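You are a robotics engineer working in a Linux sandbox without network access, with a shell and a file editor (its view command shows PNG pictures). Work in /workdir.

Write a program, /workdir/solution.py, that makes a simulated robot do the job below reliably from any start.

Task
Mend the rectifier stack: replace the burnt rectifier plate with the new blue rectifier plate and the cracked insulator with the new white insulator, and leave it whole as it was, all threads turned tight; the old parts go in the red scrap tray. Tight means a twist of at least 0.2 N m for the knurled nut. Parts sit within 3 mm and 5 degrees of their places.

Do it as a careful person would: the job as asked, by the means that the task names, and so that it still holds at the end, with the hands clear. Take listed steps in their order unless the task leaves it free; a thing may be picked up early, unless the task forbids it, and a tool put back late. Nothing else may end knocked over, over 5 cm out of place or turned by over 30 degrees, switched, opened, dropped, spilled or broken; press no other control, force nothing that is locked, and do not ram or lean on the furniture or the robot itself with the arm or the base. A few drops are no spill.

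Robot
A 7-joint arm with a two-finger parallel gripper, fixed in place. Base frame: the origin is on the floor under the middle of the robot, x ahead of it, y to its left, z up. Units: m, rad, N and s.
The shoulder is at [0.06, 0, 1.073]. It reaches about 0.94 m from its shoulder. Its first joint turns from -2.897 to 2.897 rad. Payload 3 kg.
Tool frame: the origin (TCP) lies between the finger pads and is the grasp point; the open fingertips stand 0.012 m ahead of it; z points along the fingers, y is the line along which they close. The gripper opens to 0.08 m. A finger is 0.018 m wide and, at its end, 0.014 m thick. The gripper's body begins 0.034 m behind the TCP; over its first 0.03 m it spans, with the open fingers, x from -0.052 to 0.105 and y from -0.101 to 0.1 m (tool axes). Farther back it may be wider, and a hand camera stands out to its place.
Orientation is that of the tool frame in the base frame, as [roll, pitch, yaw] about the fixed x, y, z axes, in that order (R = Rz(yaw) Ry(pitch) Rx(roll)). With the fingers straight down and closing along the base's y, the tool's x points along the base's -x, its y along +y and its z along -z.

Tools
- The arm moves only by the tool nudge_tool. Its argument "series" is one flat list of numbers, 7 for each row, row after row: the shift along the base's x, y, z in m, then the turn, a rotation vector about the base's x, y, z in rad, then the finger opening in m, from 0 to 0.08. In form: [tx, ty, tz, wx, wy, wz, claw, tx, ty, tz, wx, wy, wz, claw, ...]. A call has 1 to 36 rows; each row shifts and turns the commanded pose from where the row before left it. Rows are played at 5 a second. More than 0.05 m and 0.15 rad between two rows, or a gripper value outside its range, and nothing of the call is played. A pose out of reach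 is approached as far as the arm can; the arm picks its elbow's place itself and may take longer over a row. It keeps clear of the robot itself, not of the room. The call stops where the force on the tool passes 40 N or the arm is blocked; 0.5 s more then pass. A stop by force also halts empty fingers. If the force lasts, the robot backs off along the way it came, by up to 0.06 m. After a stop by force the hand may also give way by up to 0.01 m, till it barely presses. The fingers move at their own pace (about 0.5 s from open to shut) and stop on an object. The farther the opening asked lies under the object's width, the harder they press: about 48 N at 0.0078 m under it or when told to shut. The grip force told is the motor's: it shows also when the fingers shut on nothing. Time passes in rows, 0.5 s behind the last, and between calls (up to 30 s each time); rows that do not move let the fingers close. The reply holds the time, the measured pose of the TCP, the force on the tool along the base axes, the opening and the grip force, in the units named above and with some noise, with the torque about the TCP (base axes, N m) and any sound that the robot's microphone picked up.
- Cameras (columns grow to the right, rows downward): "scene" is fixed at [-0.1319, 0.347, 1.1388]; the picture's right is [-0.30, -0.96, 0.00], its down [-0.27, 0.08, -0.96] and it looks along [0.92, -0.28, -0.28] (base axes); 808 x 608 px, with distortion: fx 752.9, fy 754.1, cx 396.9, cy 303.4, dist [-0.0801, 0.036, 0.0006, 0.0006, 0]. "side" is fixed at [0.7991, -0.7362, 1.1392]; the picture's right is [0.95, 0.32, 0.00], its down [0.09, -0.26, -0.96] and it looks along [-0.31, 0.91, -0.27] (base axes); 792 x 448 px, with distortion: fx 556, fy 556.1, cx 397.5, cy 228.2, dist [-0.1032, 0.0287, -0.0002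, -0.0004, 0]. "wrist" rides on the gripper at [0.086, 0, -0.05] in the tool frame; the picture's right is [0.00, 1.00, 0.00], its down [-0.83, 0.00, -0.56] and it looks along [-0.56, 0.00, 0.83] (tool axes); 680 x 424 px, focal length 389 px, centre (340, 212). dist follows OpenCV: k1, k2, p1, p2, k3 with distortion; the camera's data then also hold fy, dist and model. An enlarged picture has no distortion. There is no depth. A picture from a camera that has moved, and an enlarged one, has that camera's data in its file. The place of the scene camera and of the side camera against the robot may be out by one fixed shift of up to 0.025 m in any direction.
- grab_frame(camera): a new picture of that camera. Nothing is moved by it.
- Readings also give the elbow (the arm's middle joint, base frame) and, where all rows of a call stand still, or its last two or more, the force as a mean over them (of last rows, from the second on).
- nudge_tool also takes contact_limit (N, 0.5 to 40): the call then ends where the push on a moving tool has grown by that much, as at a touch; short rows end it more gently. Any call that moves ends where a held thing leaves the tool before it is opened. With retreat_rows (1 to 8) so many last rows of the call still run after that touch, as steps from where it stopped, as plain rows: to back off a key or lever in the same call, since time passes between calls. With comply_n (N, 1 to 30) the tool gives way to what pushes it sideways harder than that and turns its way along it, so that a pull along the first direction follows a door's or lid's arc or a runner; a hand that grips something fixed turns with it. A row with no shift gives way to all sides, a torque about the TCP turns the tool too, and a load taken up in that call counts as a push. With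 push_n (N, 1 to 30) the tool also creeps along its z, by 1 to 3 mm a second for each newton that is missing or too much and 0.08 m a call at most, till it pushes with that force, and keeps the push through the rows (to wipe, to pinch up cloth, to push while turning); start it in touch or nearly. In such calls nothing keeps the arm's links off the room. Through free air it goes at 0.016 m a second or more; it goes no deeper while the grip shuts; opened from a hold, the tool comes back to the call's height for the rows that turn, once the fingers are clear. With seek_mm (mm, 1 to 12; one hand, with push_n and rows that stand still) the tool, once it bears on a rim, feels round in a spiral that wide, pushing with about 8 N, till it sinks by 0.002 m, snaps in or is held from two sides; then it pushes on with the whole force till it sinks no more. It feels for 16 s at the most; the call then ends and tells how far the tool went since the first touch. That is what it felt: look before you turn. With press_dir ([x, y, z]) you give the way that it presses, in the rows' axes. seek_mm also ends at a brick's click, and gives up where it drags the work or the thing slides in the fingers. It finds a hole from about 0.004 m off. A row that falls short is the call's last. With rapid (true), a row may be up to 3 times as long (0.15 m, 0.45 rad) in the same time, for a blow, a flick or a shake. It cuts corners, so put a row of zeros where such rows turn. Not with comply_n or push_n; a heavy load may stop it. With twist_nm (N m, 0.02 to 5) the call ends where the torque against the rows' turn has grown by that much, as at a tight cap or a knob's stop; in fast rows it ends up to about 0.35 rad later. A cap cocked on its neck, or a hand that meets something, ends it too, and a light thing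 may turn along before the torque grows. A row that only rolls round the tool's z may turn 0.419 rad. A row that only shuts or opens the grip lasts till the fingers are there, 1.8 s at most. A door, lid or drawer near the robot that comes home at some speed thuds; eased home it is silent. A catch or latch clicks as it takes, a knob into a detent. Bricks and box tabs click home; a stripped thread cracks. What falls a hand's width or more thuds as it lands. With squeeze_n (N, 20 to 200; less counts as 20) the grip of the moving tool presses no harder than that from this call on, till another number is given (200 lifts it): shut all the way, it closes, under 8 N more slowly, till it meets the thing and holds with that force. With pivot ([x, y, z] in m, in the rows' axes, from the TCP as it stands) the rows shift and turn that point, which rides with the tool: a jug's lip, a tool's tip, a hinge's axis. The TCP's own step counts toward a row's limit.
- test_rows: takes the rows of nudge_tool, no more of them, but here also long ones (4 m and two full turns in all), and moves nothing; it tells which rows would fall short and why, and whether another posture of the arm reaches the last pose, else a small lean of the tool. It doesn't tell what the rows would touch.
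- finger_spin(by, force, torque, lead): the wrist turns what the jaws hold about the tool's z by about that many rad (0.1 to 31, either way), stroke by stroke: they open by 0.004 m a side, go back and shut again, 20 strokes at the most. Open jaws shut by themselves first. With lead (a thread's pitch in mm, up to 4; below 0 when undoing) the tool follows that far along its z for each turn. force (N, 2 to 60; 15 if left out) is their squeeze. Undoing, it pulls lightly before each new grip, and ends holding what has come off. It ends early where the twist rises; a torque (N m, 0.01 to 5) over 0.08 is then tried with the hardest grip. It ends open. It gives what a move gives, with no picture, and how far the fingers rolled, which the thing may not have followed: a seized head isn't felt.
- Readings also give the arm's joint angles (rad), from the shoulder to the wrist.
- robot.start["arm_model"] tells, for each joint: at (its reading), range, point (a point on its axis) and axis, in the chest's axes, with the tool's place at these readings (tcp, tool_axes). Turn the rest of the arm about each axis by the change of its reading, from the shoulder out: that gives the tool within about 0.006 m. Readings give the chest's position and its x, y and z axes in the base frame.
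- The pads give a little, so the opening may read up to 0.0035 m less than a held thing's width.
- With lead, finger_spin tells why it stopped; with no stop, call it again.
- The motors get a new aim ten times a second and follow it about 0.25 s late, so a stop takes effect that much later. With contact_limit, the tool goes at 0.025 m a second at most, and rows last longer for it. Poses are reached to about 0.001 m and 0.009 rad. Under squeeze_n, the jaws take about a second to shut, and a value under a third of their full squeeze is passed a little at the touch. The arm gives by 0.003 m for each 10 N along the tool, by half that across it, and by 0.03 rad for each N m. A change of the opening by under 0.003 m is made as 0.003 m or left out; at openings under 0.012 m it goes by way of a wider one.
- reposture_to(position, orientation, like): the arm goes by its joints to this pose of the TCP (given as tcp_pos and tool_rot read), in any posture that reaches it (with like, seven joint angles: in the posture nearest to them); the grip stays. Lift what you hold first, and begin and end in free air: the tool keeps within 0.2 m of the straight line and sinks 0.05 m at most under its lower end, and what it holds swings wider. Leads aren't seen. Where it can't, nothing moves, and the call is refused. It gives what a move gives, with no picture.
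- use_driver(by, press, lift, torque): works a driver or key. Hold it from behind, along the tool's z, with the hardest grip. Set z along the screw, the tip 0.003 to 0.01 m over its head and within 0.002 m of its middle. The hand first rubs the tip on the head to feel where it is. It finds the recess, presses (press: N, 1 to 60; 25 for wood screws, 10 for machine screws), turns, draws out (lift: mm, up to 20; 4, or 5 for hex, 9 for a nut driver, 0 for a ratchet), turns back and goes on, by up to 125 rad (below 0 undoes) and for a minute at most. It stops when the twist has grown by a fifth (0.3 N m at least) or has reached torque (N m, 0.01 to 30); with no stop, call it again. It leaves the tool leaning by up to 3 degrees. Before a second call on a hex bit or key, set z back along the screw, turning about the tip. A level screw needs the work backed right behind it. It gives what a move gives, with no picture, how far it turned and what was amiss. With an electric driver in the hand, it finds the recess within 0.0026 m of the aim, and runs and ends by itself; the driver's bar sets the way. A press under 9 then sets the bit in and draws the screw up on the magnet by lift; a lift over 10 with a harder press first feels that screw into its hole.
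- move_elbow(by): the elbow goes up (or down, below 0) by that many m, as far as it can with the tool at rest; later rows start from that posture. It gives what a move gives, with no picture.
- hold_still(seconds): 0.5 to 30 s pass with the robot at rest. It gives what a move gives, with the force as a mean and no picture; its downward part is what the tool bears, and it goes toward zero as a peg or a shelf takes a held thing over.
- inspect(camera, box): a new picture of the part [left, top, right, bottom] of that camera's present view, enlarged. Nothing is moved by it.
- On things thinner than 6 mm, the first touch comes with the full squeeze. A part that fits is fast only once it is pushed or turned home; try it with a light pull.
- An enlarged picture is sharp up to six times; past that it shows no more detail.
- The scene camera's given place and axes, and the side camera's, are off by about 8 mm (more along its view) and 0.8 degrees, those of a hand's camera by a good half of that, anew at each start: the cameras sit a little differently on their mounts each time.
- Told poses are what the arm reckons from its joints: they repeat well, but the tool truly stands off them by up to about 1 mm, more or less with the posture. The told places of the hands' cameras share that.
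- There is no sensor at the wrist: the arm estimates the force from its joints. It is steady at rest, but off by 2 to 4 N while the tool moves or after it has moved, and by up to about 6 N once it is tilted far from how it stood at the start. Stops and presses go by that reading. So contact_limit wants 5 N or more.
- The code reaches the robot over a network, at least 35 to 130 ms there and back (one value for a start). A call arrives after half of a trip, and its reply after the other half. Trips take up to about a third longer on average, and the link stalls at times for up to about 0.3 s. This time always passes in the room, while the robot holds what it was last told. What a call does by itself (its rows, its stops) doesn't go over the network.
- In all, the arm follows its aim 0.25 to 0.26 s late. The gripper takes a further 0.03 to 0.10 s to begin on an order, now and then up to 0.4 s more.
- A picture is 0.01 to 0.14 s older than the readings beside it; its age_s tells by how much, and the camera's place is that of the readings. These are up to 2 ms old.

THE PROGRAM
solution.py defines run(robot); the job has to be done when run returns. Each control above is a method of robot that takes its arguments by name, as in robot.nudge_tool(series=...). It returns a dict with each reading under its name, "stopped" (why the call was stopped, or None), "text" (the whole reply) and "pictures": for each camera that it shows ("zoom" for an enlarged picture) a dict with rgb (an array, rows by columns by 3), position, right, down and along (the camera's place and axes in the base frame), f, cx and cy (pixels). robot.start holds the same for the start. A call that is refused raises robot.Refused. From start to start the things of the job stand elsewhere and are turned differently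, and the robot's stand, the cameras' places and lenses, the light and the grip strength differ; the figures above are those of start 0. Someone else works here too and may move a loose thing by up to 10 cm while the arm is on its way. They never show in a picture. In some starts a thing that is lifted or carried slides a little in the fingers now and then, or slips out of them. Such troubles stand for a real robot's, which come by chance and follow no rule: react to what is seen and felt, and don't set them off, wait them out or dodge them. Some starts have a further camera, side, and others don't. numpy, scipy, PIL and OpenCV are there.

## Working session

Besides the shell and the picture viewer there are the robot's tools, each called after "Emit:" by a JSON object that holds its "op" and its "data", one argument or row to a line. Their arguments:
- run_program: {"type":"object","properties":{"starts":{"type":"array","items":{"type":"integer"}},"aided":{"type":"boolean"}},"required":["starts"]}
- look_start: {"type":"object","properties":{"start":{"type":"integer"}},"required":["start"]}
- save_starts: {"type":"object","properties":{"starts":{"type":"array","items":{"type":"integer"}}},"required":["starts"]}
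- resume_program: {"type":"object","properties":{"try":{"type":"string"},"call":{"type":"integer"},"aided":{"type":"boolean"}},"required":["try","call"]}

Start 0 reads:
t: 0.0
tcp_pos: [0.321, -0.1937, 1.0778]
tool_rot: [-3.142, 0.0, 3.142]
force: [-0.1, -0.2, -0.2]
torque: [0.02, 0.0, 0.0]
grip_width: 0.0799
finger_force: 0.2
joint angles: [-0.344, -0.75, -0.267, 2.707, -0.195, 1.175, -0.464]
elbow: [-0.095, 0.0331, 1.358]
chest position: [-0.0001, 0.0, 1.0731]
chest axes: [[1.0, 0.0004, 0.0], [-0.0004, 1.0, 0.0], [0.0, 0.0, 1.0]]
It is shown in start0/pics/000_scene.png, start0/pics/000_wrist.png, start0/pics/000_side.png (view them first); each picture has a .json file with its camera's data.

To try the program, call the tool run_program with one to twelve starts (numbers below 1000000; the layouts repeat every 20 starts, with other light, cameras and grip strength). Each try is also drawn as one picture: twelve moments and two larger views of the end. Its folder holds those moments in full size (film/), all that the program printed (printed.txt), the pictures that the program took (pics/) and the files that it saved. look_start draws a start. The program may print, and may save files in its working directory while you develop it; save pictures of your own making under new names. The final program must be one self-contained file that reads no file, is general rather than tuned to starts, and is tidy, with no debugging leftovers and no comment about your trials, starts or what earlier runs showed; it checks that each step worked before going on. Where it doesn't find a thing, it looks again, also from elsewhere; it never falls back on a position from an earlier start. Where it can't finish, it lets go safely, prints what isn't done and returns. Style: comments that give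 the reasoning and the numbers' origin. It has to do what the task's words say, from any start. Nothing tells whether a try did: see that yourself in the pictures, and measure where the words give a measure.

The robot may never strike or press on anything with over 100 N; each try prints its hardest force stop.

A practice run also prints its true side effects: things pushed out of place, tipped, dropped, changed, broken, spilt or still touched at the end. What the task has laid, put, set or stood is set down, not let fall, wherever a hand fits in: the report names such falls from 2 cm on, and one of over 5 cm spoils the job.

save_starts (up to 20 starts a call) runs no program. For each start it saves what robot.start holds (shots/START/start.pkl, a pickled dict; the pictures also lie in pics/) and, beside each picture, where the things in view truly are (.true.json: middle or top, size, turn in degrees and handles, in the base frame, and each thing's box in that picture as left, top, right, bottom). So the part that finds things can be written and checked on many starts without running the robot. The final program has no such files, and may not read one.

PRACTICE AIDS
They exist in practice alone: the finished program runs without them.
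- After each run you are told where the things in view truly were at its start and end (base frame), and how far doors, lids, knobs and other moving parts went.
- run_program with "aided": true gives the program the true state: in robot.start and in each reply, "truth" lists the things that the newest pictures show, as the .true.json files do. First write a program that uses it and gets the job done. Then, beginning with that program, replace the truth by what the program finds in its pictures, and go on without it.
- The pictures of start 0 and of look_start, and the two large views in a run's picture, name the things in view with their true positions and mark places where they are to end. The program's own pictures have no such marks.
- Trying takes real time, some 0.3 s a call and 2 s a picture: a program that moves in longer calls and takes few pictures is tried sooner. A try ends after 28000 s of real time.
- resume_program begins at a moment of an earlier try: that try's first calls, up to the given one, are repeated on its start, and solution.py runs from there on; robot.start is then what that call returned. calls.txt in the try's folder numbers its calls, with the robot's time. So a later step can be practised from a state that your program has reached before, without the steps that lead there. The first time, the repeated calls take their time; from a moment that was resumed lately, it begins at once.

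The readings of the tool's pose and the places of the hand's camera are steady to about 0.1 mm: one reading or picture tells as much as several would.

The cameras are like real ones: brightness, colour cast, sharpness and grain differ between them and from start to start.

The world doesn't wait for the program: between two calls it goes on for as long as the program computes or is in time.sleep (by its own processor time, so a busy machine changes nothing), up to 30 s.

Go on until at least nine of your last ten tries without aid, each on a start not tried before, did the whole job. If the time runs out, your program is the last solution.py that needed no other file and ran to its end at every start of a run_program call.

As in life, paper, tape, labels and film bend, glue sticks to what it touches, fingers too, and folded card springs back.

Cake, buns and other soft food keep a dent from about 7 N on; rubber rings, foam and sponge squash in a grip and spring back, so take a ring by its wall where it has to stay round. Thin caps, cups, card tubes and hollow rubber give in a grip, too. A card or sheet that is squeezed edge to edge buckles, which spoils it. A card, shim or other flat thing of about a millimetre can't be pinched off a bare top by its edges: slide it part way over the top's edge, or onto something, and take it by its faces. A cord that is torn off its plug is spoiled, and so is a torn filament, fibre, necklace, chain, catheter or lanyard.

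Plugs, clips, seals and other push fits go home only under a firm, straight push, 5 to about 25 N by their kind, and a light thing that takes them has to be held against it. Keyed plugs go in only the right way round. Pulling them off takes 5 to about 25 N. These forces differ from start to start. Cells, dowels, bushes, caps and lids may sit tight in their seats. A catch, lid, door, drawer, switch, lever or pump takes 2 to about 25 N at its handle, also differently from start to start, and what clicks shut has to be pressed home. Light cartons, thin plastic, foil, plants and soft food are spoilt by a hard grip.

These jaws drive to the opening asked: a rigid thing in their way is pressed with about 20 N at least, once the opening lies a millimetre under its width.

```bash
cd /workdir; ls -laR . | head -50; cat start0/pics/*.json; nproc; free -g; python3 -V
```

```text
.:
total 16
drwxr-xr-x  4 agent agent 4096 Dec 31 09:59 .
drwxr-xr-x 22 root  root  4096 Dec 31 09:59 ..
drwxr-xr-x  2 agent agent 4096 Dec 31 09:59 pics
drwxr-xr-x  3 agent agent 4096 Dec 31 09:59 start0

./pics:
total 8
drwxr-xr-x 2 agent agent 4096 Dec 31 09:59 .
drwxr-xr-x 4 agent agent 4096 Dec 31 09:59 ..

./start0:
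total 12
drwxr-xr-x 3 agent agent 4096 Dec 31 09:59 .
drwxr-xr-x 4 agent agent 4096 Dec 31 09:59 ..
drwxr-xr-x 2 agent agent 4096 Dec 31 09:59 pics

./start0/pics:
total 1520
drwxr-xr-x 2 agent agent   4096 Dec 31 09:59 .
drwxr-xr-x 3 agent agent   4096 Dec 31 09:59 ..
-rw-r--r-- 1 agent agent    273 Jan  1  1970 000_scene.json
-rw-r--r-- 1 agent agent 643348 Jan  1  1970 000_scene.png
-rw-r--r-- 1 agent agent    278 Jan  1  1970 000_side.json
-rw-r--r-- 1 agent agent 503239 Jan  1  1970 000_side.png
-rw-r--r-- 1 agent agent    198 Jan  1  1970 000_wrist.json
-rw-r--r-- 1 agent agent 383818 Jan  1  1970 000_wrist.png
{"position": [-0.1319, 0.347, 1.1388], "right": [-0.2953, -0.9554, 0.0], "down": [-0.2677, 0.0827, -0.96], "along": [0.9172, -0.2834, -0.2802], "f": 752.9, "cx": 396.9, "cy": 303.4, "fy": 754.1, "dist": [-0.0801, 0.036, 0.0006, 0.0006, 0], "model": "radial", "age_s": 0.11}{"position": [0.7991, -0.7362, 1.1392], "right": [0.9476, 0.3195, 0.0], "down": [0.0865, -0.2566, -0.9626], "along": [-0.3076, 0.9122, -0.2707], "f": 556.0, "cx": 397.5, "cy": 228.2, "fy": 556.1, "dist": [-0.1032, 0.0287, -0.0002, -0.0004, 0], "model": "radial", "age_s": 0.095}{"position": [0.2353, -0.1939, 1.1282], "right": [-0.0003, 1.0, -0.0006], "down": [0.8267, 0.0005, 0.5627], "along": [0.5627, -0.0004, -0.8267], "f": 388.9, "cx": 340.0, "cy": 212.0, "age_s": 0.109}2
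               total        used        free      shared  buff/cache   available
Mem:               3           0           3           0           0           3
Swap:              0           0           0
Python 3.13.15
```

View /workdir/start0/pics/000_scene.png

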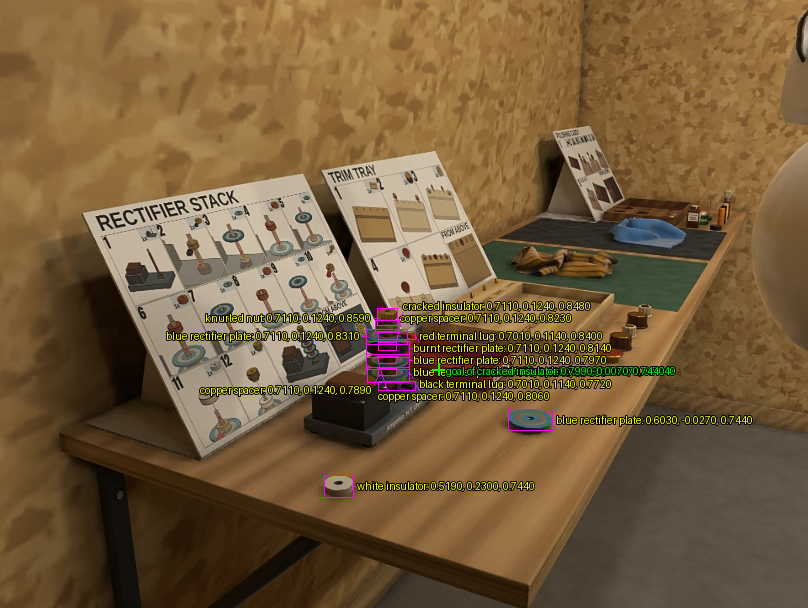

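View /workdir/start0/pics/000_wrist.png

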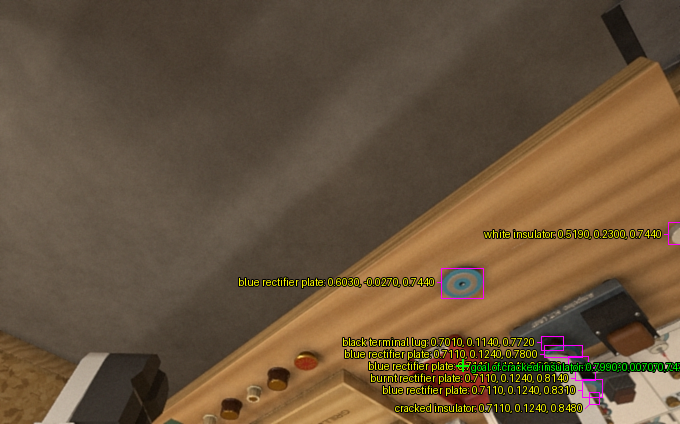

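View /workdir/start0/pics/000_side.png

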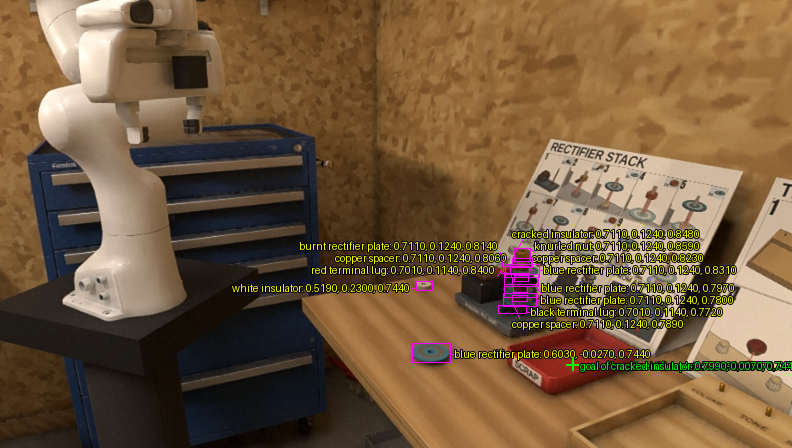

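Emit:
{"op": "save_starts", "data": {
  "starts": [0,1,2,3,4,5,6,7,8,9,10,11,12,13,14,15,16,17,18,19]
}}

```text
shots/0: start.pkl, pics/000_scene.true.json, pics/000_wrist.true.json, pics/000_side.true.json
shots/1: start.pkl, pics/000_scene.true.json, pics/000_wrist.true.json, pics/000_side.true.json
shots/2: start.pkl, pics/000_scene.true.json, pics/000_wrist.true.json, pics/000_side.true.json
shots/3: start.pkl, pics/000_scene.true.json, pics/000_wrist.true.json, pics/000_side.true.json
shots/4: start.pkl, pics/000_scene.true.json, pics/000_wrist.true.json, pics/000_side.true.json
shots/5: start.pkl, pics/000_scene.true.json, pics/000_wrist.true.json, pics/000_side.true.json
shots/6: start.pkl, pics/000_scene.true.json, pics/000_wrist.true.json, pics/000_side.true.json
shots/7: start.pkl, pics/000_scene.true.json, pics/000_wrist.true.json, pics/000_side.true.json
shots/8: start.pkl, pics/000_scene.true.json, pics/000_wrist.true.json, pics/000_side.true.json
shots/9: start.pkl, pics/000_scene.true.json, pics/000_wrist.true.json, pics/000_side.true.json
shots/10: start.pkl, pics/000_scene.true.json, pics/000_wrist.true.json, pics/000_side.true.json
shots/11: start.pkl, pics/000_scene.true.json, pics/000_wrist.true.json, pics/000_side.true.json
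shots/12: start.pkl, pics/000_scene.true.json, pics/000_wrist.true.json, pics/000_side.true.json
shots/13: start.pkl, pics/000_scene.true.json, pics/000_wrist.true.json, pics/000_side.true.json
shots/14: start.pkl, pics/000_scene.true.json, pics/000_wrist.true.json, pics/000_side.true.json
shots/15: start.pkl, pics/000_scene.true.json, pics/000_wrist.true.json, pics/000_side.true.json
shots/16: start.pkl, pics/000_scene.true.json, pics/000_wrist.true.json, pics/000_side.true.json
shots/17: start.pkl, pics/000_scene.true.json, pics/000_wrist.true.json, pics/000_side.true.json
shots/18: start.pkl, pics/000_scene.true.json, pics/000_wrist.true.json, pics/000_side.true.json
shots/19: start.pkl, pics/000_scene.true.json, pics/000_wrist.true.json, pics/000_side.true.json
```

```bash
cd /workdir; ls -la shots/0 shots/0/pics; cat shots/0/pics/000_scene.true.json; echo; cat shots/0/pics/000_side.true.json; echo; python3 -c "
import pickle
d=pickle.load(open('shots/0/start.pkl','rb'))
for k,v in d.items():
    if k=='pictures':
        for c,p in v.items(): print(c,{a:(b if a!='rgb' else b.shape) for a,b in p.items()})
    else: print(k,':',v)
"; pip list 2>/dev/null
```

```text
shots/0:
total 3340
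drwxr-xr-x  3 agent agent    4096 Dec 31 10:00 .
drwxr-xr-x 22 agent agent    4096 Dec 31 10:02 ..
drwxr-xr-x  2 agent agent    4096 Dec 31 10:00 pics
-rw-r--r--  1 agent agent 3406467 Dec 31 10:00 start.pkl

shots/0/pics:
total 1552
drwxr-xr-x 2 agent agent   4096 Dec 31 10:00 .
drwxr-xr-x 3 agent agent   4096 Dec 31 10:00 ..
-rw-r--r-- 1 agent agent    273 Jan  1  1970 000_scene.json
-rw-r--r-- 1 agent agent 648053 Jan  1  1970 000_scene.png
-rw-r--r-- 1 agent agent   2432 Jan  1  1970 000_scene.true.json
-rw-r--r-- 1 agent agent    278 Jan  1  1970 000_side.json
-rw-r--r-- 1 agent agent 508155 Jan  1  1970 000_side.png
-rw-r--r-- 1 agent agent   2432 Jan  1  1970 000_side.true.json
-rw-r--r-- 1 agent agent    198 Jan  1  1970 000_wrist.json
-rw-r--r-- 1 agent agent 391987 Jan  1  1970 000_wrist.png
-rw-r--r-- 1 agent agent   2287 Jan  1  1970 000_wrist.true.json
{"time_s": 0.0, "things": [{"name": "black terminal lug", "centre": [0.701, 0.114, 0.772], "size": [0.049, 0.021, 0.008], "yaw": -135.0, "tilt": 0, "foot_top_z": [0.768, 0.776], "box": [378, 381, 415, 390]}, {"name": "blue rectifier plate", "centre": [0.711, 0.124, 0.78], "size": [0.054, 0.054, 0.009], "yaw": -45.0, "tilt": 0, "foot_top_z": [0.776, 0.785], "box": [367, 367, 409, 382]}, {"name": "copper spacer", "centre": [0.711, 0.124, 0.789], "size": [0.022, 0.021, 0.008], "yaw": -45.0, "tilt": 0, "foot_top_z": [0.785, 0.793], "box": [378, 368, 396, 375]}, {"name": "blue rectifier plate", "centre": [0.711, 0.124, 0.797], "size": [0.054, 0.054, 0.009], "yaw": -45.0, "tilt": 0, "foot_top_z": [0.793, 0.802], "box": [366, 354, 409, 369]}, {"name": "copper spacer", "centre": [0.711, 0.124, 0.806], "size": [0.022, 0.021, 0.008], "yaw": -45.0, "tilt": 0, "foot_top_z": [0.802, 0.81], "box": [378, 356, 396, 363]}, {"name":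 "blue rectifier plate", "centre": [0.603, -0.027, 0.744], "size": [0.054, 0.054, 0.009], "yaw": -74.0, "tilt": 0, "foot_top_z": [0.74, 0.749], "box": [508, 409, 552, 430]}, {"name": "copper spacer", "centre": [0.711, 0.124, 0.823], "size": [0.022, 0.021, 0.008], "yaw": -45.0, "tilt": 0, "foot_top_z": [0.819, 0.827], "box": [378, 342, 396, 350]}, {"name": "blue rectifier plate", "centre": [0.711, 0.124, 0.831], "size": [0.054, 0.054, 0.009], "yaw": -45.0, "tilt": 0, "foot_top_z": [0.827, 0.836], "box": [366, 329, 407, 344]}, {"name": "red terminal lug", "centre": [0.701, 0.114, 0.84], "size": [0.049, 0.021, 0.008], "yaw": -135.0, "tilt": 0, "foot_top_z": [0.836, 0.844], "box": [378, 331, 415, 339]}, {"name": "white insulator", "centre": [0.519, 0.23, 0.744], "size": [0.03, 0.029, 0.008], "yaw": -104.0, "tilt": 0, "foot_top_z": [0.74, 0.748], "box": [324, 475, 353, 497]}, {"name": "knurled nut", "centre": [0.711, 0.124, 0.859], "size": [0.025, 0.024, 0.015], "yaw": -45.0, "tilt": 0, "foot_top_z": [0.852, 0.867], "box": [377, 308, 397, 325]}, {"name": "burnt rectifier plate", "centre": [0.711, 0.124, 0.814], "size": [0.054, 0.054, 0.009], "yaw": -45.0, "tilt": 0, "foot_top_z": [0.81, 0.819], "box": [366, 341, 409, 357]}, {"name": "cracked insulator", "centre": [0.711, 0.124, 0.848], "size": [0.03, 0.029, 0.008], "yaw": -45.0, "tilt": 0, "foot_top_z": [0.844, 0.852], "box": [375, 320, 399, 332]}, {"name": "scrap", "top": [0.799, 0.007, 0.744], "size": [0.094, 0.154], "yaw": -45.0}]}
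{"time_s": 0.0, "things": [{"name": "black terminal lug", "centre": [0.701, 0.114, 0.772], "size": [0.049, 0.021, 0.008], "yaw": -135.0, "tilt": 0, "foot_top_z": [0.768, 0.776], "box": [498, 305, 526, 313]}, {"name": "blue rectifier plate", "centre": [0.711, 0.124, 0.78], "size": [0.054, 0.054, 0.009], "yaw": -45.0, "tilt": 0, "foot_top_z": [0.776, 0.785], "box": [503, 293, 536, 306]}, {"name": "copper spacer", "centre": [0.711, 0.124, 0.789], "size": [0.022, 0.021, 0.008], "yaw": -45.0, "tilt": 0, "foot_top_z": [0.785, 0.793], "box": [512, 295, 527, 301]}, {"name": "blue rectifier plate", "centre": [0.711, 0.124, 0.797], "size": [0.054, 0.054, 0.009], "yaw": -45.0, "tilt": 0, "foot_top_z": [0.793, 0.802], "box": [504, 284, 537, 297]}, {"name": "copper spacer", "centre": [0.711, 0.124, 0.806], "size": [0.022, 0.021, 0.008], "yaw": -45.0, "tilt": 0, "foot_top_z": [0.802, 0.81], "box": [513, 286, 527, 292]}, {"name": "blue rectifier plate", "centre": [0.603, -0.027, 0.744], "size": [0.054, 0.054, 0.009], "yaw": -74.0, "tilt": 0, "foot_top_z": [0.74, 0.749], "box": [412, 343, 450, 362]}, {"name": "copper spacer", "centre": [0.711, 0.124, 0.823], "size": [0.022, 0.021, 0.008], "yaw": -45.0, "tilt": 0, "foot_top_z": [0.819, 0.827], "box": [514, 275, 528, 281]}, {"name": "blue rectifier plate", "centre": [0.711, 0.124, 0.831], "size": [0.054, 0.054, 0.009], "yaw": -45.0, "tilt": 0, "foot_top_z": [0.827, 0.836], "box": [505, 264, 539, 277]}, {"name": "red terminal lug", "centre": [0.701, 0.114, 0.84], "size": [0.049, 0.021, 0.008], "yaw": -135.0, "tilt": 0, "foot_top_z": [0.836, 0.844], "box": [501, 266, 529, 273]}, {"name": "white insulator", "centre": [0.519, 0.23, 0.744], "size": [0.03, 0.029, 0.008], "yaw": -104.0, "tilt": 0, "foot_top_z": [0.74, 0.748], "box": [416, 281, 432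, 290]}, {"name": "knurled nut", "centre": [0.711, 0.124, 0.859], "size": [0.025, 0.024, 0.015], "yaw": -45.0, "tilt": 0, "foot_top_z": [0.852, 0.867], "box": [514, 248, 530, 261]}, {"name": "burnt rectifier plate", "centre": [0.711, 0.124, 0.814], "size": [0.054, 0.054, 0.009], "yaw": -45.0, "tilt": 0, "foot_top_z": [0.81, 0.819], "box": [504, 274, 538, 286]}, {"name": "cracked insulator", "centre": [0.711, 0.124, 0.848], "size": [0.03, 0.029, 0.008], "yaw": -45.0, "tilt": 0, "foot_top_z": [0.844, 0.852], "box": [512, 258, 532, 267]}, {"name": "scrap", "top": [0.799, 0.007, 0.744], "size": [0.094, 0.154], "yaw": -45.0}]}
stopped : None
text : t: 0.0
tcp_pos: [0.321, -0.1937, 1.0778]
tool_rot: [-3.142, 0.0, 3.142]
force: [-0.1, -0.2, -0.2]
torque: [0.02, 0.0, 0.0]
grip_width: 0.0799
finger_force: 0.2
joint angles: [-0.344, -0.75, -0.267, 2.707, -0.195, 1.175, -0.464]
elbow: [-0.095, 0.0331, 1.358]
chest position: [-0.0001, 0.0, 1.0731]
chest axes: [[1.0, 0.0004, 0.0], [-0.0004, 1.0, 0.0], [0.0, 0.0, 1.0]]
t : 0.0
tcp_pos : [0.321, -0.1937, 1.0778]
tool_rot : [-3.142, 0.0, 3.142]
force : [-0.1, -0.2, -0.2]
torque : [0.02, 0.0, 0.0]
grip_width : 0.0799
finger_force : 0.2
joint angles : [-0.344, -0.75, -0.267, 2.707, -0.195, 1.175, -0.464]
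elbow : [-0.095, 0.0331, 1.358]
chest position : [-0.0001, 0.0, 1.0731]
chest axes : [[1.0, 0.0004, 0.0], [-0.0004, 1.0, 0.0], [0.0, 0.0, 1.0]]
scene {'position': array([-0.1319,  0.347 ,  1.1388]), 'right': array([-0.2953, -0.9554,  0.    ]), 'down': array([-0.2677,  0.0827, -0.96  ]), 'along': array([ 0.9172, -0.2834, -0.2802]), 'f': 752.9, 'cx': 396.9, 'cy': 303.4, 'fy': 754.1, 'dist': array([-0.0801,  0.036 ,  0.0006,  0.0006,  0.    ]), 'model': 'radial', 'age_s': 0.11, 'rgb': (608, 808, 3)}
wrist {'position': array([ 0.2353, -0.1939,  1.1282]), 'right': array([-3.e-04,  1.e+00, -6.e-04]), 'down': array([8.267e-01, 5.000e-04, 5.627e-01]), 'along': array([ 5.627e-01, -4.000e-04, -8.267e-01]), 'f': 388.9, 'cx': 340.0, 'cy': 212.0, 'age_s': 0.109, 'rgb': (424, 680, 3)}
side {'position': array([ 0.7991, -0.7362,  1.1392]), 'right': array([0.9476, 0.3195, 0.    ]), 'down': array([ 0.0865, -0.2566, -0.9626]), 'along': array([-0.3076,  0.9122, -0.2707]), 'f': 556.0, 'cx': 397.5, 'cy': 228.2, 'fy': 556.1, 'dist': array([-0.1032,  0.0287, -0.0002, -0.0004,  0.    ]), 'model': 'radial', 'age_s': 0.095, 'rgb': (448, 792, 3)}
arm_model : {'at': [-0.34418, -0.75032, -0.26669, 2.70683, -0.196, 1.17391, -0.46461], 'range': [[-2.86234, 2.86234], [-1.72788, 1.72788], [-2.86234, 2.86234], [0.10472, 3.03687], [-2.86234, 2.86234], [-0.57596, 3.12414], [-3.64774, 2.07694]], 'point': [[0.06, 0.0, 0.0], [0.06, 0.0, 0.0], [-0.1428, 0.0727, 0.2311], [-0.0954, 0.0326, 0.2854], [0.242, -0.1545, 0.2117], [0.242, -0.1545, 0.2117], [0.3207, -0.194, 0.1047]], 'axis': [[0.0, 0.0, 1.0], [0.3373, 0.9414, 0.0], [-0.6419, 0.23, 0.7315], [0.5069, 0.8431, 0.1797], [0.8245, -0.4133, -0.3864], [0.4482, 0.894, 0.0], [0.0001, 0.0, -1.0]], 'slides': [False, False, False, False, False, False, False], 'tcp': [0.3207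, -0.194, 0.0047], 'tool_axes': [[-1.0, 0.0, -0.0001], [0.0, 1.0, 0.0], [0.0001, 0.0, -1.0]]}
```

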